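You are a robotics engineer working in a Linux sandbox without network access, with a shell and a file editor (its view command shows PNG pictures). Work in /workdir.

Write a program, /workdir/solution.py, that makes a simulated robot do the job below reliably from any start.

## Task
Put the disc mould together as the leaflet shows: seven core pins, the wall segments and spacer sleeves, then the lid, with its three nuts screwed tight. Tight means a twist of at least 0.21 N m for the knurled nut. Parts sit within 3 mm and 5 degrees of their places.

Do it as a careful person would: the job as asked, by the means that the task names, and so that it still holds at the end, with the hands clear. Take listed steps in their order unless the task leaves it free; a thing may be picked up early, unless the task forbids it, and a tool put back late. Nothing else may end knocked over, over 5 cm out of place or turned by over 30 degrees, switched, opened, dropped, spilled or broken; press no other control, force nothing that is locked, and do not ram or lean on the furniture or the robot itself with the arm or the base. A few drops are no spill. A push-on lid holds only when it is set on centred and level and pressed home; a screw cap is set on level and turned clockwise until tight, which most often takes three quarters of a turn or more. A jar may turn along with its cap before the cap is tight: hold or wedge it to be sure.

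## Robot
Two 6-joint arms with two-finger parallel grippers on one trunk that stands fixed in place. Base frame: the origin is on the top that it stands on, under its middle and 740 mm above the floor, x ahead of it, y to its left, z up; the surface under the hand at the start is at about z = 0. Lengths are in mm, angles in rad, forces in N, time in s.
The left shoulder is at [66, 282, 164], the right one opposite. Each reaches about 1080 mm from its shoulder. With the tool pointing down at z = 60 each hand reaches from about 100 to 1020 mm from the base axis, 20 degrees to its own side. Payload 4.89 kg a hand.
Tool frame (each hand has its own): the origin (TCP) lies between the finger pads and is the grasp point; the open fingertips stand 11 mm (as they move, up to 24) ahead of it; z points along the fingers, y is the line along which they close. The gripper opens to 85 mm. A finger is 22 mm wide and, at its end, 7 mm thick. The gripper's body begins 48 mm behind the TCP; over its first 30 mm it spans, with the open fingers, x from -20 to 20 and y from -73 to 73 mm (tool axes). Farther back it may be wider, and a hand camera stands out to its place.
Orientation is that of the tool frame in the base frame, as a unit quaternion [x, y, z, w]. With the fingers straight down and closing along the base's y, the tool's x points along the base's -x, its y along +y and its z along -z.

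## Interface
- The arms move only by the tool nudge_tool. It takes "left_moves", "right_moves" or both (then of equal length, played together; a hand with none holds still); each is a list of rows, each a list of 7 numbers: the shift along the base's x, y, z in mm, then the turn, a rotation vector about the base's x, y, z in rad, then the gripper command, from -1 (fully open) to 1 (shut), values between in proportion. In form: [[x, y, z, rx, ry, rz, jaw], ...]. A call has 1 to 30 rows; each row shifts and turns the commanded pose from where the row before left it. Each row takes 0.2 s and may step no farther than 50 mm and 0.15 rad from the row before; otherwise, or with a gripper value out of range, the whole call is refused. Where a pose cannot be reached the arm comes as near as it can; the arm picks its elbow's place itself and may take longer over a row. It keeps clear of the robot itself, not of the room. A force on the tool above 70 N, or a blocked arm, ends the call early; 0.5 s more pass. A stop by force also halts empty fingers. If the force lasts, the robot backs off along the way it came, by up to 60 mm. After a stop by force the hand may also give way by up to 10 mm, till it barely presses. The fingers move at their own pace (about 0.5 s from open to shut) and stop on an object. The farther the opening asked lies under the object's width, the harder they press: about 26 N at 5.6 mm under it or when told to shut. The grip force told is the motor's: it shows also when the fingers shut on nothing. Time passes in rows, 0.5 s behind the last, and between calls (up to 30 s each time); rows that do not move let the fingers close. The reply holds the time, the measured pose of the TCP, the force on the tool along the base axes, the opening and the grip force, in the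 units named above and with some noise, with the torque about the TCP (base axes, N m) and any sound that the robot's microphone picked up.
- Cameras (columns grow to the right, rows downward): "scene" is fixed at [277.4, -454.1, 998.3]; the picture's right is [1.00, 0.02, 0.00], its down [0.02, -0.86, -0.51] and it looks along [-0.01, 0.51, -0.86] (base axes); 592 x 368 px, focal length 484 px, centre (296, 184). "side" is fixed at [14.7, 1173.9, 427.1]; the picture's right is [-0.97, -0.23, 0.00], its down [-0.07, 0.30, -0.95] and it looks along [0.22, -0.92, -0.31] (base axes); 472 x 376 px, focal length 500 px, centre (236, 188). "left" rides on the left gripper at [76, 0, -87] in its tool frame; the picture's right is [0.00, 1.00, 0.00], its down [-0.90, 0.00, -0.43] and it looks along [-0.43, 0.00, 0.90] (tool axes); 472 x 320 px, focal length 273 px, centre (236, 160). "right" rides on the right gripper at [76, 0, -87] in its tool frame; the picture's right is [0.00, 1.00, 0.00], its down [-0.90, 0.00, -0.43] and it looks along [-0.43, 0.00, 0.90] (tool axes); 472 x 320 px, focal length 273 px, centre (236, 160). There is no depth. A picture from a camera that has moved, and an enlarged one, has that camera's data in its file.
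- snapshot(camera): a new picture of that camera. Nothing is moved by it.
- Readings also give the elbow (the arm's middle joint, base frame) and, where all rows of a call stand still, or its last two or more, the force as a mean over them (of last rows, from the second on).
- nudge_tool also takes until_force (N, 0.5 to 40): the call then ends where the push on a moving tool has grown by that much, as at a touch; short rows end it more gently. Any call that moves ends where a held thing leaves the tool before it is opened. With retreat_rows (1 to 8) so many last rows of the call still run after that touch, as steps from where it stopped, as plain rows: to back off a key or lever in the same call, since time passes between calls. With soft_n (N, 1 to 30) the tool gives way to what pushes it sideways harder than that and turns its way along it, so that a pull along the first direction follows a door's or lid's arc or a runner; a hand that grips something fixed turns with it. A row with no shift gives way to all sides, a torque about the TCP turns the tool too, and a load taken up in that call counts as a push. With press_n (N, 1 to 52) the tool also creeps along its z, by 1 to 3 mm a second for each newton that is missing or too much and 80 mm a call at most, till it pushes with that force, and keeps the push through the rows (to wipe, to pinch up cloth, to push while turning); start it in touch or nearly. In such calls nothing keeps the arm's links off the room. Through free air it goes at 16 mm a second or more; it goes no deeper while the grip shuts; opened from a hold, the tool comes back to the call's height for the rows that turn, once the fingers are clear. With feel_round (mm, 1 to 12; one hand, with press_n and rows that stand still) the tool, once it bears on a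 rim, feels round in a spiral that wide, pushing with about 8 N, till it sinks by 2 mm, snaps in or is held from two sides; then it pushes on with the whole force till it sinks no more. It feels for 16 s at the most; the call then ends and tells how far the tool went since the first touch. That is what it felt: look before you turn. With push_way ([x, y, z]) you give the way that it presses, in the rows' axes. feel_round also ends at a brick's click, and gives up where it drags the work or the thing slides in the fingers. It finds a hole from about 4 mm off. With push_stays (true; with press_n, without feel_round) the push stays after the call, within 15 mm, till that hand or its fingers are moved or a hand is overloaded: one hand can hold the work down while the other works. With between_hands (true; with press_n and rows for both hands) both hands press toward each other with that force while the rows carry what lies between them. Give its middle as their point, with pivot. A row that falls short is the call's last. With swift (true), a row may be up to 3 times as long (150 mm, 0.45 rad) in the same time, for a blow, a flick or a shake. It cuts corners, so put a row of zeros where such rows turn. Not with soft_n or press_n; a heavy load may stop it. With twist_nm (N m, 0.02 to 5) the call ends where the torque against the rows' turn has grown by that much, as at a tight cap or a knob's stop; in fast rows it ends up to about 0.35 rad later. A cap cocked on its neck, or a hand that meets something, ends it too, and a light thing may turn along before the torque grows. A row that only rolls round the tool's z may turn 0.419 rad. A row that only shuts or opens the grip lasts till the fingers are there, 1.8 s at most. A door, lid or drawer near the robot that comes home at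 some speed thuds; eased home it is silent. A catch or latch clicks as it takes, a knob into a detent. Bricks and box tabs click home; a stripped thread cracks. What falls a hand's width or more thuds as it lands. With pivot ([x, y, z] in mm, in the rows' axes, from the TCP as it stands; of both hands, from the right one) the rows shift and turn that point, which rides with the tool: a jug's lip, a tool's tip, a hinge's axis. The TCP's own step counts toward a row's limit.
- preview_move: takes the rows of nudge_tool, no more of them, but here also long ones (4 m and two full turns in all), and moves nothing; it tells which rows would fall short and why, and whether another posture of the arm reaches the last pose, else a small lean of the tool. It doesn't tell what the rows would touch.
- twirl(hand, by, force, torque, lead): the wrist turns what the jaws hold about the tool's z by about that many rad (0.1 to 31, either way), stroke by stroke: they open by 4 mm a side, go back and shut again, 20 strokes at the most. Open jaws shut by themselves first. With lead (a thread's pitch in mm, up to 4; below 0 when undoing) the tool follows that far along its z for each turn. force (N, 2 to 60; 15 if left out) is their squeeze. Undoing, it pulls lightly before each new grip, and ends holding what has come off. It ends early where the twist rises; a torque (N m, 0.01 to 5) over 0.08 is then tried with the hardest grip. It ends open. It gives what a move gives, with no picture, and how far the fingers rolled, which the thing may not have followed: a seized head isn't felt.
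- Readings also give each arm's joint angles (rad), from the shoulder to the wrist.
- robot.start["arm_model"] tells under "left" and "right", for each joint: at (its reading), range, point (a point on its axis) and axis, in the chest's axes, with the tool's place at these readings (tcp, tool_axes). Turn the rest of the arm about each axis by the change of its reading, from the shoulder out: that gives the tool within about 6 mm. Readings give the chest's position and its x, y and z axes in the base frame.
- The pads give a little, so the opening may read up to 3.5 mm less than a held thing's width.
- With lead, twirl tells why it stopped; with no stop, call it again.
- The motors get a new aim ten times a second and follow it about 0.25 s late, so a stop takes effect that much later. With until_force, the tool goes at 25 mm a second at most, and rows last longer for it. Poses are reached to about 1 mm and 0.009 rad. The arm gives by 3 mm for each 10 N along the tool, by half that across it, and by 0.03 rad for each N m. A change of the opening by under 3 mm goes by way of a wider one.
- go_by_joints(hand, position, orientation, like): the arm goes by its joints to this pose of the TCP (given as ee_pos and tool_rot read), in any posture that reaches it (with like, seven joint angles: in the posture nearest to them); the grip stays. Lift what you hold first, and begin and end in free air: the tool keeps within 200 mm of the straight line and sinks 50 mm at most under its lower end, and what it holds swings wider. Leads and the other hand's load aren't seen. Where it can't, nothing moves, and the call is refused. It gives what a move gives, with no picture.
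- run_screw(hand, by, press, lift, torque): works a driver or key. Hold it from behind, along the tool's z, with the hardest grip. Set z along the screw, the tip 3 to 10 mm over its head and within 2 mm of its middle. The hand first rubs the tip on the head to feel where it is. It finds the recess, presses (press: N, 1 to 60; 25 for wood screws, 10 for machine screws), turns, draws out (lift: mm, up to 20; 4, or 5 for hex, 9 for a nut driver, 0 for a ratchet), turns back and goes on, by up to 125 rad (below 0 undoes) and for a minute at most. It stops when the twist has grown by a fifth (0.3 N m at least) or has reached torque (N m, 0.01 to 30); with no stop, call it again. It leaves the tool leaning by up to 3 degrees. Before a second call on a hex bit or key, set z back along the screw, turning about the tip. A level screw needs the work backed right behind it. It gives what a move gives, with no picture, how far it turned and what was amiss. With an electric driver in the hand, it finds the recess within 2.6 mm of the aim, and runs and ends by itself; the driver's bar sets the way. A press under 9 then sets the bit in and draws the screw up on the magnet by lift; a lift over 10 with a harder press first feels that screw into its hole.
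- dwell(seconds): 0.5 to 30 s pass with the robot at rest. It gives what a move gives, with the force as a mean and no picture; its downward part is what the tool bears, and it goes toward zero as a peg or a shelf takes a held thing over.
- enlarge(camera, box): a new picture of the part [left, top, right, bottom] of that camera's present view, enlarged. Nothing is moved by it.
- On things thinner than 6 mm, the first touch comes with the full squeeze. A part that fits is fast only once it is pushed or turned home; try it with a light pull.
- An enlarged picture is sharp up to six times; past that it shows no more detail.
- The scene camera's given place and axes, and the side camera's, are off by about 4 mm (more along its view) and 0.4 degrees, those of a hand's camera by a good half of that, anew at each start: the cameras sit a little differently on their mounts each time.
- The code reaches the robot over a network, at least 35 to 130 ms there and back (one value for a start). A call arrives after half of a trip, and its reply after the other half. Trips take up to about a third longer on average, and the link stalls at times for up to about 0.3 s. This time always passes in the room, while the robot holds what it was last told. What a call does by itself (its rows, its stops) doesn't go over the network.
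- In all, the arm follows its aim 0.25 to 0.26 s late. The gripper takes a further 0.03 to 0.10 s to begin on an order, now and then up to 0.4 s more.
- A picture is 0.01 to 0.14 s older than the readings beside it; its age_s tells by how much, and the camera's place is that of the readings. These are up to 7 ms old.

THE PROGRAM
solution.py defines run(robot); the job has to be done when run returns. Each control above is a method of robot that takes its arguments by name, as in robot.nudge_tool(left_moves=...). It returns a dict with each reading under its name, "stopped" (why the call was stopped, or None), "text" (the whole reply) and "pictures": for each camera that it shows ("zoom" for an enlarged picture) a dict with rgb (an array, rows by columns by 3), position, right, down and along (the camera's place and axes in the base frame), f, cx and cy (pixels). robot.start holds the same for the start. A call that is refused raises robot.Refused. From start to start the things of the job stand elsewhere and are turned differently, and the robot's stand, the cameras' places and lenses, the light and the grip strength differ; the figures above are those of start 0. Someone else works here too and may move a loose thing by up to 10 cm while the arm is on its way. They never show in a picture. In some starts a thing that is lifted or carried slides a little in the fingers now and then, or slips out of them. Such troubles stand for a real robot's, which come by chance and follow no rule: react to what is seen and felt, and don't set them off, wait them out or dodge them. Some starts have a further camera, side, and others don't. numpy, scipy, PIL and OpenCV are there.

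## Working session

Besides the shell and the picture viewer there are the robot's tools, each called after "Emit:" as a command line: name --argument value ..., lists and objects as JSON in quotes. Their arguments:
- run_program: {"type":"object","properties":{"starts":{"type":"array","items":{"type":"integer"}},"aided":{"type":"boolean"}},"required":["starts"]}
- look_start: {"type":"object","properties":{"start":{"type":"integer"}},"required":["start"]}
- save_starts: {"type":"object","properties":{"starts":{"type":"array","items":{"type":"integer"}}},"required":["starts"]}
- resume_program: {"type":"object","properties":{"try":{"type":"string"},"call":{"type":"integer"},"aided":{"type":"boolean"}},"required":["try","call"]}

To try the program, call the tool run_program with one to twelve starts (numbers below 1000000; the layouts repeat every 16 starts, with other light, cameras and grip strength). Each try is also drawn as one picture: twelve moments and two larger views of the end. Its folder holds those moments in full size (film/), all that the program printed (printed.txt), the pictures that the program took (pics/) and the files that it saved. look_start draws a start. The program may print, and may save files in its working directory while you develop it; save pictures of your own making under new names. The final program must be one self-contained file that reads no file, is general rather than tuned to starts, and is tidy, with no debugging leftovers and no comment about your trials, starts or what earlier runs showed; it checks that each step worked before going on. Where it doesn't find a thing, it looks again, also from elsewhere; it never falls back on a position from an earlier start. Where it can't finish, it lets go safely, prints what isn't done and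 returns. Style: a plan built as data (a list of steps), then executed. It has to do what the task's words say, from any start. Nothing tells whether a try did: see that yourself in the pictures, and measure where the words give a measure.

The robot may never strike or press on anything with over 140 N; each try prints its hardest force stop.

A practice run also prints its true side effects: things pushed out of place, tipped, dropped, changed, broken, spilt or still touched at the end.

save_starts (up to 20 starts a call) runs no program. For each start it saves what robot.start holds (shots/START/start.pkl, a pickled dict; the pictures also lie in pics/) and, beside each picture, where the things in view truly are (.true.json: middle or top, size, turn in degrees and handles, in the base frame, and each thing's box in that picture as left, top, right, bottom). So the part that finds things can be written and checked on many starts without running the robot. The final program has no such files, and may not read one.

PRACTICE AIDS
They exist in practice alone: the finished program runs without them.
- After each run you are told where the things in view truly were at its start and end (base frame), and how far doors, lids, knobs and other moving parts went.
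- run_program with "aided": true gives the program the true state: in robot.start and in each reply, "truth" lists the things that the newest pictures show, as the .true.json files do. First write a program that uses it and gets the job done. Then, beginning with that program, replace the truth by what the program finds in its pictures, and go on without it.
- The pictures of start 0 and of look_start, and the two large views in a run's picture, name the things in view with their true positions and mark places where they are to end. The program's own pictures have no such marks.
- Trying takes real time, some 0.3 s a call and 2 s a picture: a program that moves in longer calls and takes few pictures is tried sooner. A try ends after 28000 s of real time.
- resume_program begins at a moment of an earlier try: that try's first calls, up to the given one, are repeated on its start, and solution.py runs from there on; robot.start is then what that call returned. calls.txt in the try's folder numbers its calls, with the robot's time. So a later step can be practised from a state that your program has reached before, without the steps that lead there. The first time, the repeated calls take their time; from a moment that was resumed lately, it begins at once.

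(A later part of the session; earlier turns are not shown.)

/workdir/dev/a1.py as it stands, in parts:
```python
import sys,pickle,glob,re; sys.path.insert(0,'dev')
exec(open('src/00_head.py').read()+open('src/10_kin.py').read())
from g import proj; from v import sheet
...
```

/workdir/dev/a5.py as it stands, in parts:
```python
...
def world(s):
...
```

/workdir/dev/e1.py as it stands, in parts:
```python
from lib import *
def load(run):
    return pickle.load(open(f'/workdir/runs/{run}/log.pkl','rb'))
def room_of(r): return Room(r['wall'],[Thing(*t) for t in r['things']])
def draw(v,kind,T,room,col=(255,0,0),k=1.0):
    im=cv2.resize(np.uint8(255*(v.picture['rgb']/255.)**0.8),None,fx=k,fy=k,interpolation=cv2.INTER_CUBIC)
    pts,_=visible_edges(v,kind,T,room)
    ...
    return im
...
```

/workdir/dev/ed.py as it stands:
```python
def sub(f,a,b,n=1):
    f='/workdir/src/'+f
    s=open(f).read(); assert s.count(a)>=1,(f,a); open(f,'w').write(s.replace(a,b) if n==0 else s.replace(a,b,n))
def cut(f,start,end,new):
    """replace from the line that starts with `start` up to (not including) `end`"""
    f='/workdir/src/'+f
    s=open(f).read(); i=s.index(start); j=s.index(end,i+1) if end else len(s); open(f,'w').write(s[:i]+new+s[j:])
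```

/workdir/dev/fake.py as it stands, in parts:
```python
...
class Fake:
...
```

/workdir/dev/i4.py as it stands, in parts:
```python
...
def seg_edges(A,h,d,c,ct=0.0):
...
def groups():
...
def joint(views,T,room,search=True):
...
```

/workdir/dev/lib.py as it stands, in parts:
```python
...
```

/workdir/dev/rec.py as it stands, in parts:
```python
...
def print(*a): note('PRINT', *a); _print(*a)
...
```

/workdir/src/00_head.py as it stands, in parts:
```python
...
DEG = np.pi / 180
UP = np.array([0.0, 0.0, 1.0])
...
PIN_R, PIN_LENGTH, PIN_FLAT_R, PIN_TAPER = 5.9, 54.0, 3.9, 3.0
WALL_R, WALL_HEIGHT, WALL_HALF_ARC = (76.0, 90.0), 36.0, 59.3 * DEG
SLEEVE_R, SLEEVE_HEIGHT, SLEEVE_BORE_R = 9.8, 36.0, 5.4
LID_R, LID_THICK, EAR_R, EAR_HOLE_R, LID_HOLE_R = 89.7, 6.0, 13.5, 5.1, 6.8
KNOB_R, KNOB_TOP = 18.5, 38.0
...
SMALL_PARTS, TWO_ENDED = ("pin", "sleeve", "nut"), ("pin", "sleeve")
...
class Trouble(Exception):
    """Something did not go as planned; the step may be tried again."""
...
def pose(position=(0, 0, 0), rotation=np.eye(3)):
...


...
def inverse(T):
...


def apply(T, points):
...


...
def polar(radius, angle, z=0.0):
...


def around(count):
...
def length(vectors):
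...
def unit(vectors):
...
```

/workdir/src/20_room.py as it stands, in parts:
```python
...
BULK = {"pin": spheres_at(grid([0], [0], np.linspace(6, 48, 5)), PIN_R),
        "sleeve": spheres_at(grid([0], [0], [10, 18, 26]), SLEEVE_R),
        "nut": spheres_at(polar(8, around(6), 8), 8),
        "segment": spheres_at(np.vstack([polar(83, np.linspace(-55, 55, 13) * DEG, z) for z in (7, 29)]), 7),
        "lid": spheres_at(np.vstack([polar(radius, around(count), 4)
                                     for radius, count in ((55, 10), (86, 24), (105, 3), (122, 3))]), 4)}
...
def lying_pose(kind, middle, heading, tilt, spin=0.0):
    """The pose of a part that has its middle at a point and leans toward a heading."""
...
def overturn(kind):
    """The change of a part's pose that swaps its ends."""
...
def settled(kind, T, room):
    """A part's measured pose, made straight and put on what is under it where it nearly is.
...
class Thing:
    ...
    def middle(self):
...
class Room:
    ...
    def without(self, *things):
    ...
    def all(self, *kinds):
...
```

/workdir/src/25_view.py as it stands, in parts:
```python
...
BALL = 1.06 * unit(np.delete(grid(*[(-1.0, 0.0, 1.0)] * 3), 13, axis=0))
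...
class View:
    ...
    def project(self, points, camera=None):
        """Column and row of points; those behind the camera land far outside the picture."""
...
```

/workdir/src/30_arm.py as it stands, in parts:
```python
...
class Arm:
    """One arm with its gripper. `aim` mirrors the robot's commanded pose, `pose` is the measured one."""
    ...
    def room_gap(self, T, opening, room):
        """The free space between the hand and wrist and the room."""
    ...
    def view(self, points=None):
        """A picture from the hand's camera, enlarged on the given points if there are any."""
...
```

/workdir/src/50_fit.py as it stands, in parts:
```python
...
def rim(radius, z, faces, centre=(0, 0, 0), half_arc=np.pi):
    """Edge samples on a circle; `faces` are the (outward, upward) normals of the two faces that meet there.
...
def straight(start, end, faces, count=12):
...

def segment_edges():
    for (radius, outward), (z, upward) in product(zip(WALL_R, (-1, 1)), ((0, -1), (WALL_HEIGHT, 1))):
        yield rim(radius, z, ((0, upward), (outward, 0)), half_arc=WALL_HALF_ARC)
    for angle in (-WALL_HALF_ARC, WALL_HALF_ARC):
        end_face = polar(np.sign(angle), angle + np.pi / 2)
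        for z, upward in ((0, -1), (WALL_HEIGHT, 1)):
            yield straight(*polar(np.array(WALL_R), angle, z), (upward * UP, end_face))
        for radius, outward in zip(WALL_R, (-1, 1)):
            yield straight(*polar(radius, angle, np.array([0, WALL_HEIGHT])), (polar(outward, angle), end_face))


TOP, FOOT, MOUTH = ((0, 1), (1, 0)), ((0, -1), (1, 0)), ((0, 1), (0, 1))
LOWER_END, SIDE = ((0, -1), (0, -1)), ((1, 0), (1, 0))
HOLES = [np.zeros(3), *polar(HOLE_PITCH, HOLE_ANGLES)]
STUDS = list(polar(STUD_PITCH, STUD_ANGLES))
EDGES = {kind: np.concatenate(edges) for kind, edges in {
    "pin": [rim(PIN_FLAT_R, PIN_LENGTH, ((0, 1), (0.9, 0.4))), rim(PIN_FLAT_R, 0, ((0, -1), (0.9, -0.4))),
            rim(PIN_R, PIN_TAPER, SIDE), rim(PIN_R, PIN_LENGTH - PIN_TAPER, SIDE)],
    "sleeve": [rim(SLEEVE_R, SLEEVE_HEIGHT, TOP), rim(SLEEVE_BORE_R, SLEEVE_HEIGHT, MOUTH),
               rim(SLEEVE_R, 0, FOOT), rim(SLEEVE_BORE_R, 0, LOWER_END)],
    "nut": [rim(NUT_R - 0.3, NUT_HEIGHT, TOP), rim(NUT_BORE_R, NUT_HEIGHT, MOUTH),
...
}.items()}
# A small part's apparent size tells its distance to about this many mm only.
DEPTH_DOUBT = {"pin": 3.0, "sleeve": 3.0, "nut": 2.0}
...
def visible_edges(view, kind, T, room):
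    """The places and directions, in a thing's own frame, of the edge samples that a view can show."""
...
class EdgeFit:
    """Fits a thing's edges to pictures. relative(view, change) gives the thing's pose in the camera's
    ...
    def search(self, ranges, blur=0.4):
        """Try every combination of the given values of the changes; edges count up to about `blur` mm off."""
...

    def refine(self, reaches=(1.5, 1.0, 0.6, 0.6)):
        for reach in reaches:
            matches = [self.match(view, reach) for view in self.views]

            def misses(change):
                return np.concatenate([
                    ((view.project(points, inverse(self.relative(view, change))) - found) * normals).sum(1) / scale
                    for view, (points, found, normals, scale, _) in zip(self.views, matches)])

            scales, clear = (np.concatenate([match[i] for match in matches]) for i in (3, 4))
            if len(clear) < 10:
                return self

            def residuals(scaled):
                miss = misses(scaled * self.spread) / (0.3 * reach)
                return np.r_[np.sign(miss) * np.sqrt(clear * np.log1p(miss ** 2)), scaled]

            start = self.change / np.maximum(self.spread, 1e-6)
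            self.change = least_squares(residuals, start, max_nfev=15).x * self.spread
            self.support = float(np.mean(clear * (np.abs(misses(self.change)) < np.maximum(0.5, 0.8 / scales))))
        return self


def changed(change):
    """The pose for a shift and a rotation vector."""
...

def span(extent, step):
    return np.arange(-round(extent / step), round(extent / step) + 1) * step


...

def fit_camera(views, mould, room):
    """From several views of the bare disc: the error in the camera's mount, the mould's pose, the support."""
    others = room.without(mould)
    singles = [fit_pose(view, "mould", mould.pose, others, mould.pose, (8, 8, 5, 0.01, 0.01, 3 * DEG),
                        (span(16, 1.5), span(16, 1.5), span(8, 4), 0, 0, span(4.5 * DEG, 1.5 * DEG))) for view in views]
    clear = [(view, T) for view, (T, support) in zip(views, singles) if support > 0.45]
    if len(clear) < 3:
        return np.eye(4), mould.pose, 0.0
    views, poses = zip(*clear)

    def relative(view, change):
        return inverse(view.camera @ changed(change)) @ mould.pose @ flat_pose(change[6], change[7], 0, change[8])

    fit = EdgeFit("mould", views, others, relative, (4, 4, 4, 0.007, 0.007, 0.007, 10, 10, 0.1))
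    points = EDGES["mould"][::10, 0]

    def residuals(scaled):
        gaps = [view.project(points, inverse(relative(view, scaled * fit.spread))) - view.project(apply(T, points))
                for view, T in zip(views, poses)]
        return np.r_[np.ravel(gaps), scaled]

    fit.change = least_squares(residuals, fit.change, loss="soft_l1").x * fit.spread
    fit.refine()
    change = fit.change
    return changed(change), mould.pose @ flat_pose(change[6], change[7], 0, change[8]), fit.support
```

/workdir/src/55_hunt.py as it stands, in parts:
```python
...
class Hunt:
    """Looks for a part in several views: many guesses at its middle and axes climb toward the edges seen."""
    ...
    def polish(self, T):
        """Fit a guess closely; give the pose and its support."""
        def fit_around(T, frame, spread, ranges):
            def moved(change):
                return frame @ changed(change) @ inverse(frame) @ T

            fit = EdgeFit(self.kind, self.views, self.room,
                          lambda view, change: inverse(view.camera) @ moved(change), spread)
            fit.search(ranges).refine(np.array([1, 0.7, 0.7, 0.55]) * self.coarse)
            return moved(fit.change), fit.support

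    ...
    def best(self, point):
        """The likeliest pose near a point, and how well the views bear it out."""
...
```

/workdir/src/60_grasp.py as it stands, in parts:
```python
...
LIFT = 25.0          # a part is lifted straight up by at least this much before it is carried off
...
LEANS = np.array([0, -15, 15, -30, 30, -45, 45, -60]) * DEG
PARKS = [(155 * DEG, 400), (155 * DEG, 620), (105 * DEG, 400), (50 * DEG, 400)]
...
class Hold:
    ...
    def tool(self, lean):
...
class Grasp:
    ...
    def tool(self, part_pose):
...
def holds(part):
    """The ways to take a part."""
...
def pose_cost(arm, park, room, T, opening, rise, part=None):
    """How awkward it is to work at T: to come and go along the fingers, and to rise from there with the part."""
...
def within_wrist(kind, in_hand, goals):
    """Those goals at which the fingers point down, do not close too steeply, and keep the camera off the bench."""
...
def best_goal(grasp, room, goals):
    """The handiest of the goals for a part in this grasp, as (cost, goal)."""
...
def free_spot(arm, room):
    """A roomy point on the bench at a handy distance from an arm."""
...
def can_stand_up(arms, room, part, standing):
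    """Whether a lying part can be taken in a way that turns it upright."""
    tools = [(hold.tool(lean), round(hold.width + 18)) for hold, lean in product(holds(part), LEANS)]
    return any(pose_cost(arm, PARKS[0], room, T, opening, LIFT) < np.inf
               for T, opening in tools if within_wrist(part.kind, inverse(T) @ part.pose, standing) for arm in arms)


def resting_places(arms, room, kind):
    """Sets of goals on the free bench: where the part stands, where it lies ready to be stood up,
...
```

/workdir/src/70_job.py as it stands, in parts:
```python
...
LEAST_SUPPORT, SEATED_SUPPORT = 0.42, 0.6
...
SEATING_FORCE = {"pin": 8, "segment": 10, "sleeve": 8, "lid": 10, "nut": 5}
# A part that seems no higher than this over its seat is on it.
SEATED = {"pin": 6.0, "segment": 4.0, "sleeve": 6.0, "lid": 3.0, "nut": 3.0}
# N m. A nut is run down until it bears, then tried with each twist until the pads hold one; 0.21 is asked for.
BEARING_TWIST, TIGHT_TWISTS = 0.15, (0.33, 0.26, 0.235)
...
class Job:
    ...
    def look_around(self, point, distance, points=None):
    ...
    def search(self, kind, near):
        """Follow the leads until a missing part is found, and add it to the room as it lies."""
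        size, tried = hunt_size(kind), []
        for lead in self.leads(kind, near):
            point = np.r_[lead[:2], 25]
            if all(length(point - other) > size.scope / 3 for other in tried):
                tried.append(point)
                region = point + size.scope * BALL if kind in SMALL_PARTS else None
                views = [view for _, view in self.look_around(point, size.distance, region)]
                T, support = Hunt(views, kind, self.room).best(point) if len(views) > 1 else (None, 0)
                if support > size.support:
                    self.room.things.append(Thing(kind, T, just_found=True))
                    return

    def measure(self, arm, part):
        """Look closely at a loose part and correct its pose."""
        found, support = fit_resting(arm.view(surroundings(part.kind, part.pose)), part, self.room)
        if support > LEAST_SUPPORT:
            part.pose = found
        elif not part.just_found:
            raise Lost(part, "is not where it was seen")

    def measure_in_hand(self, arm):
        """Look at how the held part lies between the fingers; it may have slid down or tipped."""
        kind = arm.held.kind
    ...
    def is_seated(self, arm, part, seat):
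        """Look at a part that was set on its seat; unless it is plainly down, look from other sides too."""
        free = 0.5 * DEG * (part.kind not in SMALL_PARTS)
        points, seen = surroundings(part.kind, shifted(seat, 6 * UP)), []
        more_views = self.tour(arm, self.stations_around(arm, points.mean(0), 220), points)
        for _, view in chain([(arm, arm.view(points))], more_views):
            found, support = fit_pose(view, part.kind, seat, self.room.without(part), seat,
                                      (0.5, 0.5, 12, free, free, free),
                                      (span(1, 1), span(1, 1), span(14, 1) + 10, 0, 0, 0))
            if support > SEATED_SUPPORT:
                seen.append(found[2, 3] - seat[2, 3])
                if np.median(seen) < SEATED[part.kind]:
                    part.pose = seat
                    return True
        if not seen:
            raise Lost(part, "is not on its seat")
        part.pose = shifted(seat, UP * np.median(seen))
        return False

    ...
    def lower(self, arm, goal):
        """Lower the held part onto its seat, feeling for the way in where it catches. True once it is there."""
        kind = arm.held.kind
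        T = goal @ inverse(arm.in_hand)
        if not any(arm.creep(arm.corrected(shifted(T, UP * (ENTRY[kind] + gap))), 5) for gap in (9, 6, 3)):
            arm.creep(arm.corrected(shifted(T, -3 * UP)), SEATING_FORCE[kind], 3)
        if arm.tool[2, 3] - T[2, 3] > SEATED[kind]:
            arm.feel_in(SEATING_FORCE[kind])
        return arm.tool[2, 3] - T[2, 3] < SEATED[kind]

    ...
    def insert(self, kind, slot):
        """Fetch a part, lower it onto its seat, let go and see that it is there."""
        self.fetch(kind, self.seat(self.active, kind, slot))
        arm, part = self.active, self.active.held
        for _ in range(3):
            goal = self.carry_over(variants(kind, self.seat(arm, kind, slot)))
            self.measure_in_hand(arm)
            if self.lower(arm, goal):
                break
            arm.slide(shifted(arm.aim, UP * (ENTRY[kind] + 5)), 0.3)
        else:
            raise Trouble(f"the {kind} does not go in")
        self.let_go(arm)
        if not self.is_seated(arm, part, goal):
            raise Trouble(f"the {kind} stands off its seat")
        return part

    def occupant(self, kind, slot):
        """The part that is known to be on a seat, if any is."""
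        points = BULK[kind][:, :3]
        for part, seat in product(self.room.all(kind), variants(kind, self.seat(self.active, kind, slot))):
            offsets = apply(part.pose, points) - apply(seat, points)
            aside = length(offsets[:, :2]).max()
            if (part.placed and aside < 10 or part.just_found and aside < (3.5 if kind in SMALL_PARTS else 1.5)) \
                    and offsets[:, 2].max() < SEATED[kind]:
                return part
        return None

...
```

```bash
cd /workdir/dev; cat > i5.py <<'E'
from i4 import *
base=dict(A=59.3*DEG,h=12,d=3.2*DEG,c=1.3)
setm=lambda p:EDGES.__setitem__('segment',np.concatenate(list(seg_edges(**p))))
setm(base); G=[]; ims=[]
for s,tag,T,room,views,wide in groups():
    Ta,a=joint(views,T,room); Tb,b=joint(views,T@overturn('segment'),room)
    print(s,tag,len(views),'right',round(a,3),'wrong',round(b,3),'each end',[(round(joint(v,T,room)[1],2),round(joint(v,T@overturn('segment'),room)[1],2)) for v in (views[:3],views[3:])],'wide',wide and (round(joint(wide,T,room)[1],2),round(joint(wide,T@overturn('segment'),room)[1],2)),flush=True)
    if s==33 and tag!='upright':
        for v in views:
            im=cv2.resize(np.uint8(v.picture['rgb']),None,fx=1,fy=1)
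            p,_=visible_edges(v,'segment',Ta,room)
            for u in v.project(apply(Ta,p)): cv2.circle(im,tuple(np.round(u*8).astype(int).tolist()),8,(255,0,0),-1,cv2.LINE_AA,3)
            ims.append(im)
Image.fromarray(np.vstack([np.hstack(ims[i:i+3]) for i in range(0,12,3)])).save('/tmp/a.png')
E
OMP_NUM_THREADS=1 timeout 570 python i5.py
```

```text
32 upright 6 right 0.855 wrong 0.394 each end [(0.85, 0.43), (0.85, 0.44)] wide []
32 back 6 right 0.773 wrong 0.434 each end [(0.77, 0.47), (0.78, 0.47)] wide (0.65, 0.49)
32 head 6 right 0.826 wrong 0.647 each end [(0.82, 0.7), (0.85, 0.58)] wide (0.59, 0.81)
33 upright 6 right 0.874 wrong 0.418 each end [(0.87, 0.41), (0.86, 0.44)] wide []
33 back 6 right 0.759 wrong 0.498 each end [(0.76, 0.46), (0.81, 0.52)] wide (0.73, 0.58)
33 head 6 right 0.851 wrong 0.661 each end [(0.84, 0.71), (0.85, 0.66)] wide (0.64, 0.85)
35 upright 6 right 0.827 wrong 0.397 each end [(0.86, 0.43), (0.87, 0.42)] wide []
37 upright 6 right 0.881 wrong 0.314 each end [(0.85, 0.45), (0.71, 0.35)] wide []
41 upright 6 right 0.854 wrong 0.417 each end [(0.83, 0.43), (0.92, 0.52)] wide []
41 back 6 right 0.785 wrong 0.426 each end [(0.8, 0.46), (0.79, 0.48)] wide (0.63, 0.56)
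41 head 6 right 0.769 wrong 0.669 each end [(0.74, 0.69), (0.78, 0.64)] wide (0.55, 0.82)
44 upright 6 right 0.847 wrong 0.365 each end [(0.88, 0.44), (0.83, 0.46)] wide []
44 back 6 right 0.743 wrong 0.455 each end [(0.78, 0.49), (0.81, 0.49)] wide (0.72, 0.57)
44 head 6 right 0.739 wrong 0.458 each end [(0.79, 0.52), (0.8, 0.46)] wide (0.73, 0.58)
```

View /tmp/a.png

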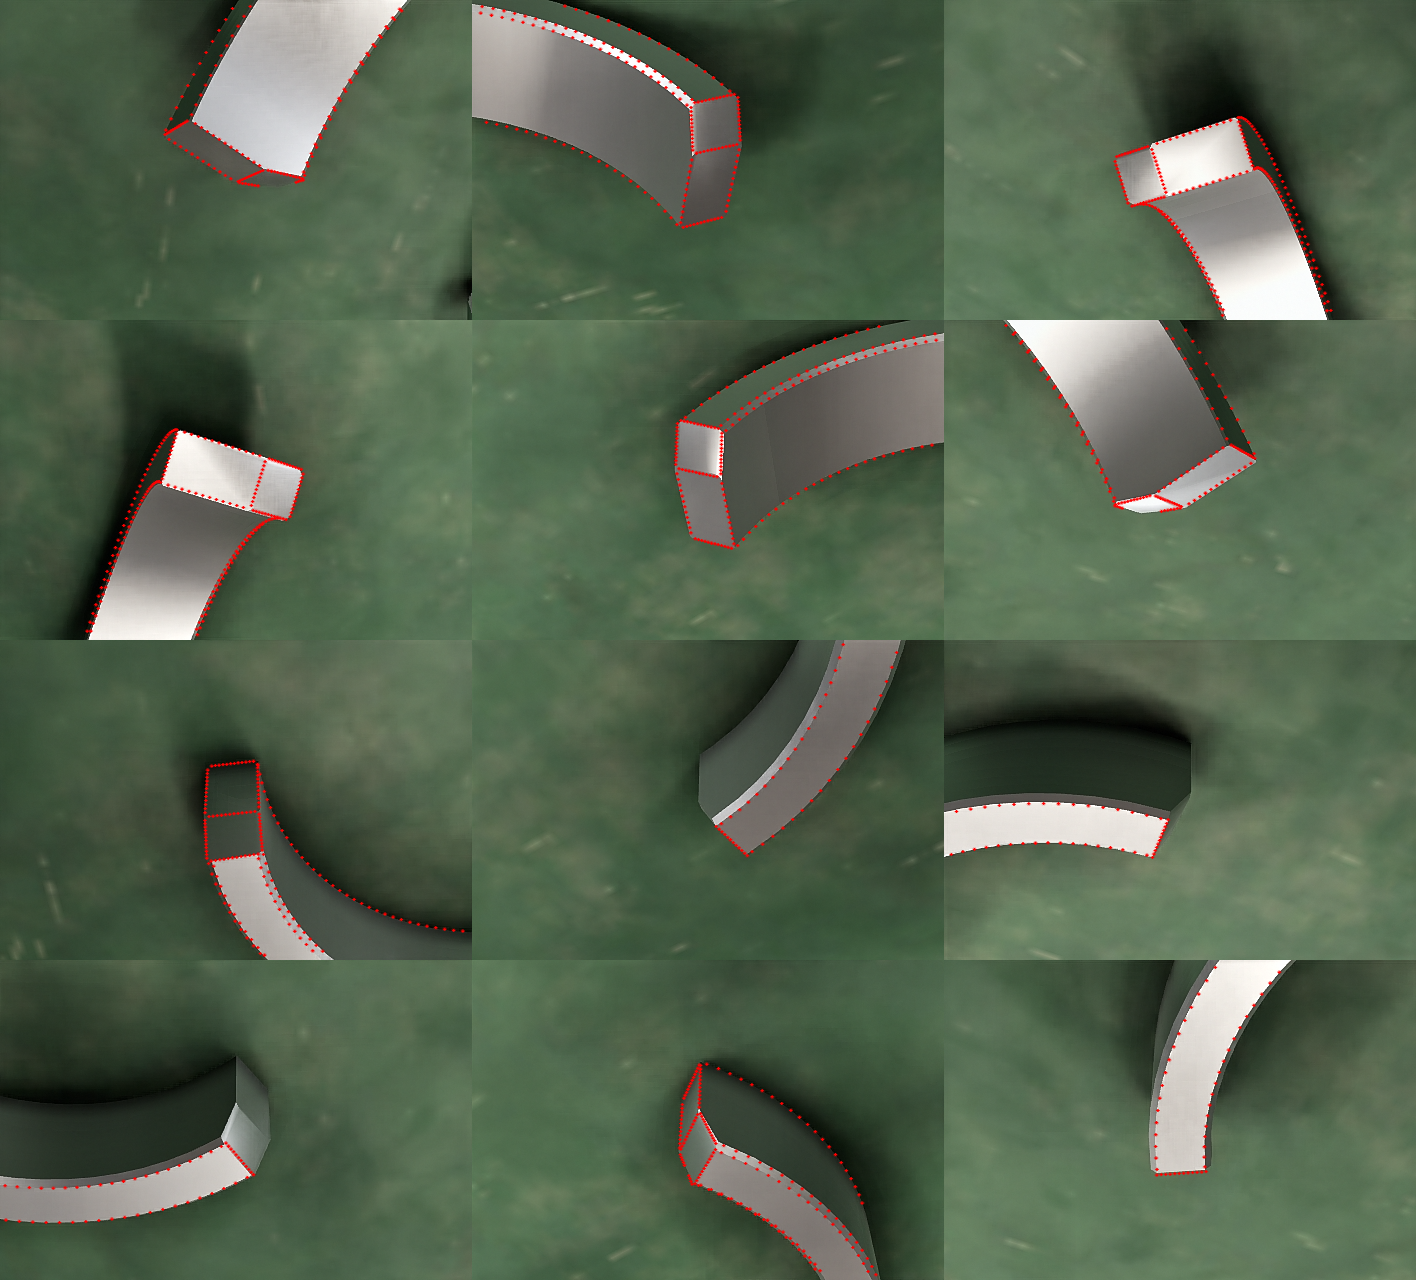

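```bash
cd /workdir; python - <<'E'
import glob,re,numpy as np
z=[];low=[]
for f in sorted(glob.glob('runs/015_*/log.txt')+glob.glob('runs/020_*/log.txt')):
    step=''
    for l in open(f):
        if ' == ' in l: step=l
        if 'segment' not in step: continue
        m=re.search(r'fit #\d+ (height_over|is_seated) segment .*change \[(.*?)\] support ([\d.]+) (.*)',l)
        if m:
            c=[float(x) for x in m[2].split()]; z.append((c[2],float(m[3]),f[5:16],m[4]))
        m=re.search(r'lower (\w+) off \[(.*?)\]',l)
        if m: low.append((float(m[2].split()[2]),m[1],f[5:16]))
print(len(z)); print(np.round(sorted(a[0] for a in z),1)); print(sorted(z)[-4:]); print(np.round(sorted(a[1] for a in z),2))
print(np.round(sorted(a[0] for a in low),1)); print(sorted(low)[-4:])
E
cat dev/f1.py | head -40; cat dev/h3.py dev/h4.py
```

```text
54
[-2.6 -1.9 -1.9 -1.6 -1.3 -1.  -1.  -0.9 -0.8 -0.7 -0.7 -0.6 -0.5 -0.5
 -0.4 -0.4 -0.4 -0.3 -0.2 -0.2 -0.2 -0.1 -0.   0.   0.   0.1  0.1  0.1
  0.1  0.1  0.1  0.2  0.2  0.2  0.3  0.4  0.4  0.4  0.5  0.7  0.7  0.8
  0.8  0.8  0.9  1.1  1.3  1.7  1.8  1.9  2.1  2.3  2.4  2.8]
[(2.14, 0.97, '020_start33', 'truth [394.0, -50.0, 32.0] t0'), (2.33, 0.86, '020_start35', 'truth [394.0, 0.0, 32.0] t0'), (2.45, 0.78, '020_start46', 'truth [444.0, 149.0, 32.0] t0'), (2.81, 0.89, '015_start37', 'truth [349.0, -56.0, 32.0] t0')]
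[0.71 0.72 0.78 0.8  0.8  0.8  0.81 0.81 0.82 0.83 0.85 0.86 0.86 0.86
 0.86 0.86 0.86 0.87 0.87 0.88 0.88 0.89 0.89 0.89 0.89 0.89 0.9  0.9
 0.91 0.92 0.92 0.92 0.92 0.92 0.93 0.94 0.95 0.95 0.95 0.95 0.95 0.96
 0.96 0.96 0.97 0.97 0.97 0.97 0.97 0.97 0.97 0.97 0.97 0.98]
[-1.1 -1.1 -0.7 -0.7 -0.7 -0.7 -0.7 -0.6 -0.6 -0.6 -0.5 -0.5 -0.4 -0.2
 -0.2 -0.1 -0.1 -0.   0.   0.1  0.1  0.1  0.1  0.1  0.1  0.2  0.2  0.2
  0.2  0.2  0.3  0.4  0.4  0.4  0.4  0.4  0.5  0.6  0.6  0.7  0.8  0.8
  0.8  1.2  1.4  1.6  1.8  2.1  2.3  3.   3.8  4.1  4.2  5.2  6.6  8.5
  9.8  9.8  9.9  9.9 10.2 10.2 10.5 11.  12.3 12.9 24.6 25.7 27.2 27.5
 28.5 29.7 30.2 33.2 48.3]
[(29.66, 'False', '020_start42'), (30.16, 'False', '020_start42'), (33.17, 'False', '020_start42'), (48.29, 'False', '020_start42')]
# regression: redo recorded single-view fits with the present code
from e1 import *
import collections
out=collections.defaultdict(list)
for run in sys.argv[1:]:
    for i,r in enumerate(load(run)):
        for f in r.get('fits',[]):
            if f['kind']=='mould': continue
            v=View(**r['view']); room=room_of(r); k=f['kind']
            fn=[x for x in r['fn'] if x in('measure','measure_in_hand','is_seated','height_over')][0]
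            me=[t for t in room.all(k) if length(t.pose[:3,3]-f['T'][:3,3])<12 and length(t.middle-Thing(k,f['T']).middle)<12] if fn!='measure_in_hand' else []
            room=room.without(*me); sp=f['spread']
            if fn=='measure':
                turns=k in('segment','lid') or tilt_of(f['T'])>.35; rg=(span(12,1),span(12,1),0,0,0,span(5*DEG*turns,DEG))
            elif fn=='measure_in_hand': rg=(span(4,1),0,span(8,1)+5,0,span(6*DEG,2*DEG),span(2*sp[5],DEG))
            else: rg=(span(1,1),span(1,1),span(14,1)+10,0,0,0)
            T,s=fit_resting(v,Thing(k,f['T']),room) if fn=='measure' else fit_pose(v,k,f['T'],room,f['frame'],sp,rg)
            d=length(Thing(k,T).middle-Thing(k,f['found']).middle)
            out[fn,k].append((f['support'],s,d,T[2,3]-f['T'][2,3],run,i))
pickle.dump(dict(out),open(f'/tmp/f1_{sys.argv[1]}.pkl','wb'))
from e1 import *
def load_cases(stage, kinds):
    for c in pickle.load(open('/workdir/dev/cases.pkl', 'rb')):
        if c['stage'] == stage and c['kind'] in kinds:
            c['views'] = [View(**v) for v in c['views']]; c['room'] = room_of(c); yield c
if __name__ == '__main__':
    half = int(sys.argv[1]); kinds=sys.argv[2].split(',')
    for n, c in enumerate(load_cases('close' if kinds[0] in SMALL_PARTS else 'wide', kinds)):
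        dist = min([length((t[0] - c['near'])[:2]) for t in c['truth']]+[999])
        if n % 2 != half or (dist > 70 and n % 5 and kinds[0] in SMALL_PARTS) or len(c['views'])<2: continue
        t0 = time.time(); T,s = Hunt(c['views'], c['kind'], c['room']).best(c['near']); k=c['kind']
        t=min(c['truth'],key=lambda t:length(Thing(k,T).middle-t[0]),default=None) if T is not None else None
        e=length(Thing(k,T).middle-t[0]) if t else 99
        extra=f" yaw{yaw_of(T)/DEG:.0f}/{t[2]['yaw']+90:.0f} mid{Thing(k,T).middle.round()}" if t and k not in SMALL_PARTS else ''
        print(k[:3],'T' if dist<(60 if k in SMALL_PARTS else 160) else 'F',f"{s:.2f}",f"e{e:.1f} t{tilt_of(T)/DEG:.0f}/{t[1]} z{t[0][2]:.0f}" if e<20 or k not in SMALL_PARTS and t else 'MISS' if dist<60 else '',f"{c['run'][1:].replace('start','')}#{c['i']} {time.time()-t0:.0f}s"+extra,flush=True)
from e1 import *
NAME = {'pin': 'core pin', 'segment': 'wall segment', 'sleeve': 'spacer sleeve', 'lid': 'mould lid', 'nut': 'knurled nut'}
C={}
def case(a):
    run,i=a.split(':'); i=int(i); run=run if '_' in run else '020_start'+run
    if run not in C: C.clear(); C[run]=load(run)
    R=C[run]; f=R[i]['free']; rs=R[i-f['n']+1:i+1]
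    return [View(**r['view']) for r in rs],f,room_of(R[i]),[t for r in rs for t in r['truth'] or [] if t['name']==NAME[f['kind']]]
if __name__=='__main__':
  ims=[]
  for a in sys.argv[2:]:
    V,f,room,ts=case(a); k=f['kind']; t0=time.time(); T,s=Hunt(V,k,room).best(f['point'])
    if T is None: print(a,'none'); continue
    m=Thing(k,T).middle; t=min(ts,key=lambda t:length(np.array(t['centre'])-m),default=None)
    print(a,k,f"was {f['support']:.2f} now {s:.2f}",m.round(),f"t{tilt_of(T)/DEG:.0f}",t and (t['centre'],t['tilt']),f'{time.time()-t0:.0f}s',flush=True)
    ims.append(draw(V[1],k,T,room))
  if sys.argv[1]!='-': sheet(ims,3,sys.argv[1],1)
```

```bash
cd /workdir/dev; python - <<'E'
from ed import *
sub('00_head.py','WALL_R, WALL_HEIGHT, WALL_HALF_ARC = (76.0, 90.0), 36.0, 59.3 * DEG\n','WALL_R, WALL_HEIGHT, WALL_HALF_ARC = (76.0, 90.0), 36.0, 59.3 * DEG\nWALL_FOOT_R, WALL_FOOT_HALF_ARC, WALL_BEVEL_HEIGHT = (77.3, 88.7), 56.1 * DEG, 12.0\n')
cut('50_fit.py','def segment_edges','TOP, FOOT','''def segment_edges():
    for top_r, foot_r, outward in zip(WALL_R, WALL_FOOT_R, (-1, 1)):
        yield rim(top_r, WALL_HEIGHT, ((0, 1), (outward, 0)), half_arc=WALL_HALF_ARC)
        yield rim(foot_r, 0, ((0, -1), (outward, 0)), half_arc=WALL_FOOT_HALF_ARC)
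    for angle, foot_angle in np.outer((-1, 1), (WALL_HALF_ARC, WALL_FOOT_HALF_ARC)):
        end_face, flanks = polar(np.sign(angle), angle + np.pi / 2), polar(np.array([-1, 1]), angle)
        faces = [-UP, unit(end_face - 0.4 * UP), end_face, UP]
        corners = [polar(np.array(radii), *place) for radii, *place in (
            (WALL_FOOT_R, foot_angle, 0), (WALL_R, angle, WALL_BEVEL_HEIGHT), (WALL_R, angle, WALL_HEIGHT))]
        for level in range(3):
            yield straight(*corners[level], faces[level:level + 2])
        for level, side in product(range(2), range(2)):
            yield straight(corners[level][side], corners[level + 1][side], (flanks[side], faces[level + 1]), 6)


''')
sub('50_fit.py','def span(extent, step):','''def fit_jointly(views, kind, T, room, frame, spread, ranges, reaches=REACHES):
    """The same from several views together."""
    def moved(change):
        return frame @ changed(change) @ inverse(frame) @ T

    fit = EdgeFit(kind, views, room, lambda view, change: inverse(view.camera) @ moved(change), spread)
    fit.search(ranges).refine(reaches)
    return moved(fit.change), fit.support


def span(extent, step):''')
sub('50_fit.py','def refine(self, reaches=(1.5, 1.0, 0.6, 0.6)):','def refine(self, reaches=REACHES):')
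sub('50_fit.py','# A small part\'s apparent size','# How far from its expected place an edge is looked for, round by round.\nREACHES = (1.5, 1.0, 0.6, 0.6)\n# A small part\'s apparent size')
sub('50_fit.py','def fit_camera(views','''def fit_way_up(views, segment, room):
    """Measure a segment by close views of its ends, taking it one way up and the other; give the better fit."""
    fits = [fit_jointly(views, "segment", T, room.without(segment), T, (3, 3, 3, 2 * DEG, 2 * DEG, 8 * DEG),
                        (span(3, 1), span(3, 1), span(3, 1), 0, 0, span(7 * DEG, 0.7 * DEG)))
            for T in (segment.pose, segment.pose @ overturn("segment"))]
    return max(fits, key=lambda fit: fit[1])


def fit_camera(views''')
cut('55_hunt.py','        def fit_around(T, frame, spread, ranges):','        tips =','''        def fit_around(T, *freedom):
            reaches = np.array([1, 0.7, 0.7, 0.55]) * self.coarse
            return fit_jointly(self.views, self.kind, T, self.room, *freedom, reaches)

''')
sub('70_job.py','''# A part that seems no higher than this over its seat is on it.
SEATED = {"pin": 6.0, "segment": 4.0, "sleeve": 6.0, "lid": 3.0, "nut": 3.0}
''','''# A part that feels, or looks, no higher than this over its seat is on it.
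FEELS_SEATED = {"pin": 6.0, "segment": 4.0, "sleeve": 6.0, "lid": 3.0, "nut": 3.0}
LOOKS_SEATED = {**FEELS_SEATED, "segment": 2.5}
''')
sub('70_job.py','np.median(seen) < SEATED[','np.median(seen) < LOOKS_SEATED[')
sub('70_job.py','offsets[:, 2].max() < SEATED[','offsets[:, 2].max() < LOOKS_SEATED[')
sub('70_job.py','T[2, 3] > SEATED[','T[2, 3] > FEELS_SEATED[')
sub('70_job.py','T[2, 3] < SEATED[','T[2, 3] < FEELS_SEATED[')
sub('70_job.py','''                    self.room.things.append(Thing(kind, T, just_found=True))
                    return
''','''                    self.room.things.append(Thing(kind, T, just_found=True))
                    self.check_way_up(self.room.things[-1])
                    return

    def check_way_up(self, part):
        """A segment goes in only on its foot, which shows by its bevelled ends: look at them closely."""
        if part.kind == "segment":
            ends = apply(part.pose, polar(np.mean(WALL_R), np.array([-1, 1]) * WALL_FOOT_HALF_ARC, WALL_HEIGHT / 2))
            views = [view for end in ends for _, view in self.look_around(end, 220, end + 38 * BALL)]
            found, support = fit_way_up(views, part, self.room) if views else (None, 0)
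            if support > LEAST_SUPPORT:
                part.pose = settled(part.kind, found, self.room)
''')
sub('70_job.py','''            raise Trouble(f"the {kind} stands off its seat")''','''            part.just_found = True
            self.check_way_up(part)
            raise Trouble(f"the {kind} stands off its seat")''')
E
cat > i6.py <<'E'
from i4 import *
rng=np.random.default_rng(int(sys.argv[1]))
for n,(s,tag,T,room,views,wide) in enumerate(groups()):
    if n%2!=int(sys.argv[1]): continue
    T0,_=joint(views,T,room); out=[]
    for k in range(3):
        P=T0@changed(np.r_[rng.normal(size=3)*1.2,rng.normal(size=2)*DEG,rng.uniform(-5,5)*DEG])
        if k%2: P=P@overturn('segment')
        t0=time.time(); F,sup=fit_way_up(views,Thing('segment',P),room)
        out.append(f"{'ok' if F[:3,2]@T0[:3,2]>0 else 'WRONG'} {sup:.2f} e{length(apply(F,BULK['segment'][:,:3])-apply(T0,BULK['segment'][:,:3])).max():.1f} {time.time()-t0:.0f}s")
    Th,sh=Hunt(wide,'segment',room).best(np.r_[Thing('segment',T).middle[:2],25]) if wide else (None,0)
    if Th is not None:
        F,sup=fit_way_up(views,Thing('segment',Th),room)
        out.append(f"| hunt {sh:.2f} e{length(Thing('segment',Th).middle-Thing('segment',T0).middle):.1f} -> {'ok' if F[:3,2]@T0[:3,2]>0 else 'WRONG'} {sup:.2f} e{length(apply(F,BULK['segment'][:,:3])-apply(T0,BULK['segment'][:,:3])).max():.1f}")
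    print(s,tag,*out,flush=True)
E
OMP_NUM_THREADS=1 timeout 570 python i6.py 0 & OMP_NUM_THREADS=1 timeout 570 python i6.py 1; wait
```

```text
32 upright ok 0.84 e0.1 2s ok 0.82 e0.5 1s ok 0.85 e0.2 1s
32 head ok 0.82 e0.0 1s ok 0.82 e0.0 1s ok 0.82 e0.0 2s | hunt 0.78 e3.5 -> ok 0.82 e0.0
32 back ok 0.78 e0.0 3s ok 0.79 e0.0 2s ok 0.79 e0.0 2s | hunt 0.71 e0.5 -> ok 0.78 e0.0
33 upright ok 0.82 e0.1 1s ok 0.82 e0.0 1s ok 0.83 e0.1 1s
33 head ok 0.84 e0.0 1s ok 0.84 e0.0 1s ok 0.84 e0.0 1s | hunt 0.78 e3.2 -> ok 0.84 e0.0
33 back ok 0.74 e0.0 2s ok 0.74 e0.0 2s ok 0.74 e0.0 2s | hunt 0.76 e1.3 -> ok 0.74 e0.0
37 upright ok 0.89 e0.4 1s ok 0.83 e0.1 1s ok 0.82 e0.1 1s
35 upright ok 0.82 e0.1 1s ok 0.83 e0.0 1s ok 0.81 e0.1 1s
41 upright ok 0.84 e0.1 1s ok 0.83 e0.0 2s ok 0.84 e0.1 2s
41 back ok 0.74 e0.1 2s ok 0.75 e0.0 2s ok 0.75 e0.0 2s | hunt 0.71 e0.7 -> ok 0.75 e0.1
41 head ok 0.80 e0.0 2s ok 0.81 e0.0 2s ok 0.80 e0.0 1s | hunt 0.78 e5.0 -> ok 0.80 e0.0
44 upright ok 0.83 e0.0 2s ok 0.84 e0.1 2s ok 0.84 e0.1 2s
44 back ok 0.76 e0.0 2s ok 0.76 e0.0 3s ok 0.50 e2.3 2s | hunt 0.73 e0.6 -> ok 0.76 e0.0
44 head ok 0.75 e0.0 2s ok 0.75 e0.0 2s ok 0.38 e5.5 3s | hunt 0.74 e0.5 -> ok 0.75 e0.0
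```

```bash
cd /workdir/dev; python - <<'E'
from ed import *
sub('70_job.py','''            part.just_found = True
            self.check_way_up(part)''','''            self.check_way_up(part)''')
sub('70_job.py','part.pose = settled(part.kind, found, self.room)','part.pose, part.just_found = settled(part.kind, found, self.room), True')
E
cat e1.py | head -30; cat a5.py | head -30; cat > i7.py <<'E'
import os; os.chdir('/workdir')
from a5 import *
R=pickle.load(open('/workdir/runs/022_start44/log.pkl','rb')); r=R[36]
w=world(12); room=Room(r['wall'],[Thing(k,P,pl) for k,P,pl in r['things']],w.bench)
f=Fake(12); L,Rr=Arm(f,'left',room),Arm(f,'right',room); L.other,Rr.other=Rr,L
part=[p for p in room.all('segment') if p.fallen][0]; others=room.without(part)
print(part.middle,part.pose[:3,2],[free_spot(a,others) for a in (Rr,L)])
standing=next(resting_places((Rr,L),others,'segment'))
print('can',can_stand_up((Rr,L),others,part,standing))
for hold,lean in product(holds(part),LEANS):
    T=hold.tool(lean); ih=inverse(T)@part.pose
    if within_wrist('segment',ih,standing):
        for arm in (Rr,L):
            c=pose_cost(arm,PARKS[0],room,T,33,LIFT,part); c2=pose_cost(arm,PARKS[0],others,T,33,LIFT)
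            if min(c,c2)<np.inf: print(arm.name,round(lean/DEG),T[:3,2].round(2),round(c,2),round(c2,2),best_goal(Grasp(arm,PARKS[0],'segment',ih,15,33,0),others,standing)[0], round(arm.room_gap(T,33,Room(1e4,[part])),1))
E
OMP_NUM_THREADS=1 python i7.py
```

```text
from lib import *
def load(run):
    return pickle.load(open(f'/workdir/runs/{run}/log.pkl','rb'))
def room_of(r): return Room(r['wall'],[Thing(*t) for t in r['things']])
def draw(v,kind,T,room,col=(255,0,0),k=1.0):
    im=cv2.resize(np.uint8(255*(v.picture['rgb']/255.)**0.8),None,fx=k,fy=k,interpolation=cv2.INTER_CUBIC)
    pts,_=visible_edges(v,kind,T,room)
    for q in (v.project(apply(T,pts))+0.5)*k-0.5: cv2.circle(im,tuple(np.round(q).astype(int)),1,col,-1)
    return im
if __name__=='__main__':
    rec=load('019_start2'); ims=[]
    for i,r in enumerate(rec):
        if 'calibrate' in r['fn']:
            f=r['fits'][0] if 'fits' in r else None
            print(i,r['arm'],len(r.get('fits',[])))
    for i in range(15,20):
        r=rec[i]; v=View(**r['view']); f=rec[19]['fits'][i-15]; room=room_of(r); room=room.without(*room.all('mould'))
        print(f['support'],f['found'][:3,3],yaw_of(f['found'])/DEG, yaw_of(f['T'])/DEG)
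        ims.append(draw(v,'mould',f['found'],room))
    sheet(ims,3,'/tmp/a.png',1)
from lib import *
from fake import Fake
import itertools
def world(s):
    f=f'dev/world{s}.pkl'
    if not os.path.exists(f):
        R=pickle.load(open(f'runs/010_start{s}/log.pkl','rb')); V=[View(**r['view']) for r in R]; known=[]; B=Maps(V).bench()
        for kind,n in (('leaflet',1),('mould',1),('rack',1),('lid',1),('segment',3),('nut',3),('sleeve',3)):
            known+=[th for sc,th in Maps(V,known).find(kind,n,B)]
            if kind=='rack': known+=[Thing('pin',known[-1].pose@pose((38*i,0,5))) for i in range(-3,4)]
        for th in known:
            c=[T for k,T in truth_start(s) if k==th.kind!='leaflet' and length(T[:2,3]-th.pose[:2,3])<12]
            if c: th.pose=c[0]
        pickle.dump((B,[(t.kind,t.pose) for t in known]),open(f,'wb'))
    B,L=pickle.load(open(f,'rb')); return Room(B[1,0]-15,[Thing(*x) for x in L],B)
if __name__=='__main__':
  for s in map(int,sys.argv[1:]):
    room=world(s); f=Fake(s); L,R=Arm(f,'left',room),Arm(f,'right',room); L.other,R.other=R,L; M=room.all('mould')[0].pose; active=R; print(s,end=': '); t0=time.time()
    slots={'pin':[M@pose(h+UP*4) for h in HOLES],'segment':[M@flat_pose(0,0,14,a) for a in STUD_ANGLES],'sleeve':[M@pose(h+UP*14) for h in STUDS],'lid':[M@pose(UP*50)],'nut':[M@pose(h+UP*64.5) for h in STUDS]}
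    for kind in slots:
        for G,part in zip(slots[kind],room.all(kind)):
            g=next(plan_grasps((L,R),active,room,part,variants(kind,G)),None); tag=''
            if g is None: g=next(plan_grasps((L,R),active,room,part,None),None); tag='RELAY'
            if g is None: print(f'NONE-{kind}{part.pose[:2,3].round()}',end=' ')
            else:
                T=g.tool(part.pose); active=g.arm
                print(f"{tag}{kind[:2]}{g.arm.name[0].upper()}{'' if g.park==PARKS[0] else 'p%d'%PARKS.index(g.park)}{np.arcsin(-T[2,0])/DEG:.0f}/{g.cost:.1f}",end=' ')
            part.pose=G; part.placed=True
    print(round(time.time()-t0),'s')
[ 460.26 -157.65    8.78] [0.87 0.49 0.  ] [array([ 460., -160.,    0.]), array([600., 620.,   0.])]
can False
```

```bash
cd /workdir/dev; cat >> i7.py <<'E'
print('---')
for h in around(12):
    P=Thing('segment',lying_pose('segment',np.array([460,-160,7.5]),h,np.pi/2)); best=[]
    for hold,lean in product(holds(P),LEANS):
        T=hold.tool(lean); ih=inverse(T)@P.pose
        if within_wrist('segment',ih,standing):
            for arm in (Rr,L):
                c=pose_cost(arm,PARKS[0],others,T,33,LIFT)
                if c<np.inf: best.append((round(c,2),arm.name,round(lean/DEG),round(T[2,2],2),round(arm.room_gap(T,33,others),1),round(arm.room_gap(T,33,Room(1e4,[])),1),round(arm.room_gap(T,33,Room(1e4,[P])),1)))
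    print(round(h/DEG),sorted(best)[:3])
E
OMP_NUM_THREADS=1 python i7.py
```

```text
[ 460.26 -157.65    8.78] [0.87 0.49 0.  ] [array([ 460., -160.,    0.]), array([600., 620.,   0.])]
can False
---
0 [(np.float64(1.33), 'right', -60, np.float64(-0.64), np.float64(4.2), np.float64(10.1), np.float64(8.1))]
30 [(np.float64(3.07), 'left', -60, np.float64(-0.64), np.float64(1.2), np.float64(10.1), np.float64(8.1)), (np.float64(3.1), 'right', -60, np.float64(-0.64), np.float64(1.2), np.float64(10.1), np.float64(8.1))]
60 [(np.float64(0.34), 'right', 45, np.float64(-0.53), np.float64(7.1), np.float64(9.6), np.float64(8.3)), (np.float64(0.46), 'left', 45, np.float64(-0.53), np.float64(7.1), np.float64(9.6), np.float64(8.3)), (np.float64(0.47), 'left', -45, np.float64(-0.53), np.float64(7.1), np.float64(9.6), np.float64(8.3))]
90 []
120 [(np.float64(0.01), 'left', -45, np.float64(-0.53), np.float64(9.6), np.float64(9.6), np.float64(8.3)), (np.float64(0.04), 'left', -60, np.float64(-0.64), np.float64(10.1), np.float64(10.1), np.float64(8.1)), (np.float64(0.16), 'right', -60, np.float64(-0.64), np.float64(10.1), np.float64(10.1), np.float64(8.1))]
150 [(np.float64(0.03), 'left', -60, np.float64(-0.64), np.float64(9.1), np.float64(10.1), np.float64(8.1)), (np.float64(0.12), 'right', -60, np.float64(-0.64), np.float64(9.1), np.float64(10.1), np.float64(8.1)), (np.float64(2.04), 'left', -60, np.float64(-0.64), np.float64(6.1), np.float64(10.1), np.float64(8.1))]
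180 [(np.float64(0.11), 'left', -60, np.float64(-0.64), np.float64(10.1), np.float64(10.1), np.float64(8.1)), (np.float64(0.46), 'left', 45, np.float64(-0.53), np.float64(9.6), np.float64(9.6), np.float64(8.3)), (np.float64(2.33), 'right', 45, np.float64(-0.53), np.float64(2.4), np.float64(9.6), np.float64(8.3))]
210 [(np.float64(0.21), 'right', -45, np.float64(-0.53), np.float64(7.2), np.float64(9.6), np.float64(8.3)), (np.float64(0.42), 'right', 45, np.float64(-0.53), np.float64(7.2), np.float64(9.6), np.float64(8.3))]
240 [(np.float64(0.79), 'right', -60, np.float64(-0.64), np.float64(5.2), np.float64(10.1), np.float64(8.1))]
270 [(np.float64(0.15), 'right', 45, np.float64(-0.53), np.float64(9.6), np.float64(9.6), np.float64(8.3)), (np.float64(0.17), 'right', -45, np.float64(-0.53), np.float64(9.6), np.float64(9.6), np.float64(8.3))]
300 [(np.float64(0.01), 'right', 45, np.float64(-0.53), np.float64(9.6), np.float64(9.6), np.float64(8.3)), (np.float64(0.02), 'right', 30, np.float64(-0.37), np.float64(9.1), np.float64(9.1), np.float64(8.0))]
330 [(np.float64(0.04), 'right', 45, np.float64(-0.53), np.float64(9.6), np.float64(9.6), np.float64(8.3)), (np.float64(0.28), 'right', -45, np.float64(-0.53), np.float64(9.6), np.float64(9.6), np.float64(8.3)), (np.float64(0.3), 'right', -60, np.float64(-0.64), np.float64(10.1), np.float64(10.1), np.float64(8.1))]
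```

```bash
cd /workdir/dev; python - <<'E'
from ed import *
sub('60_grasp.py','''    """Whether a lying part can be taken in a way that turns it upright."""
''','''    """Whether a lying part can be taken in a way that turns it upright; a large one with room to spare."""
    limit = np.inf if part.kind in SMALL_PARTS else 1.5
''')
sub('60_grasp.py','''    return any(pose_cost(arm, PARKS[0], room, T, opening, LIFT) < np.inf
''','''    return any(pose_cost(arm, PARKS[0], room, T, opening, LIFT) < limit
''')
E
(OMP_NUM_THREADS=1 timeout 560 python h3.py 0 segment,lid > /tmp/h30.txt 2>&1 &  OMP_NUM_THREADS=1 timeout 560 python h3.py 1 segment,lid > /tmp/h31.txt 2>&1; wait); cat /tmp/h30.txt /tmp/h31.txt
```

```text
seg T 0.74 e1.1 t0/0 z18 19_0#52 20s yaw-36/-36 mid[494.  52.  18.]
seg T 0.65 e1.3 t1/0 z32 19_0#68 18s yaw-121/239 mid[338. 129.  33.]
seg T 0.70 e37.2 t17/162 z34 19_10#78 21s yaw-108/73 mid[319.  82.  38.]
seg T 0.72 e1.4 t2/0 z39 19_15#45 18s yaw7/8 mid[476.  -0.  38.]
lid T 0.79 e3.0 t6/6 z17 19_3#63 16s yaw-176/184 mid[ 435. -154.   15.]
lid T 0.76 e1.0 t0/0 z53 19_7#130 20s yaw-120/240 mid[381. 101.  53.]
seg T 0.73 e1.7 t0/0 z18 19_0#60 20s yaw166/166 mid[505. 103.  18.]
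seg T 0.83 e2.1 t3/4 z43 19_10#49 19s yaw7/7 mid[458. -19.  44.]
lid T 0.61 e6.9 t21/20 z28 19_12#63 15s yaw149/29 mid[444. 282.  33.]
seg T 0.80 e2.6 t6/8 z41 19_17#80 20s yaw-22/-23 mid[421. -48.  42.]
seg T 0.75 e2.4 t8/7 z35 19_5#45 21s yaw-5/-4 mid[464.  -6.  33.]
seg T 0.67 e2.0 t3/0 z32 19_9#105 20s yaw-1/-1 mid[ 462. -200.   30.]
```

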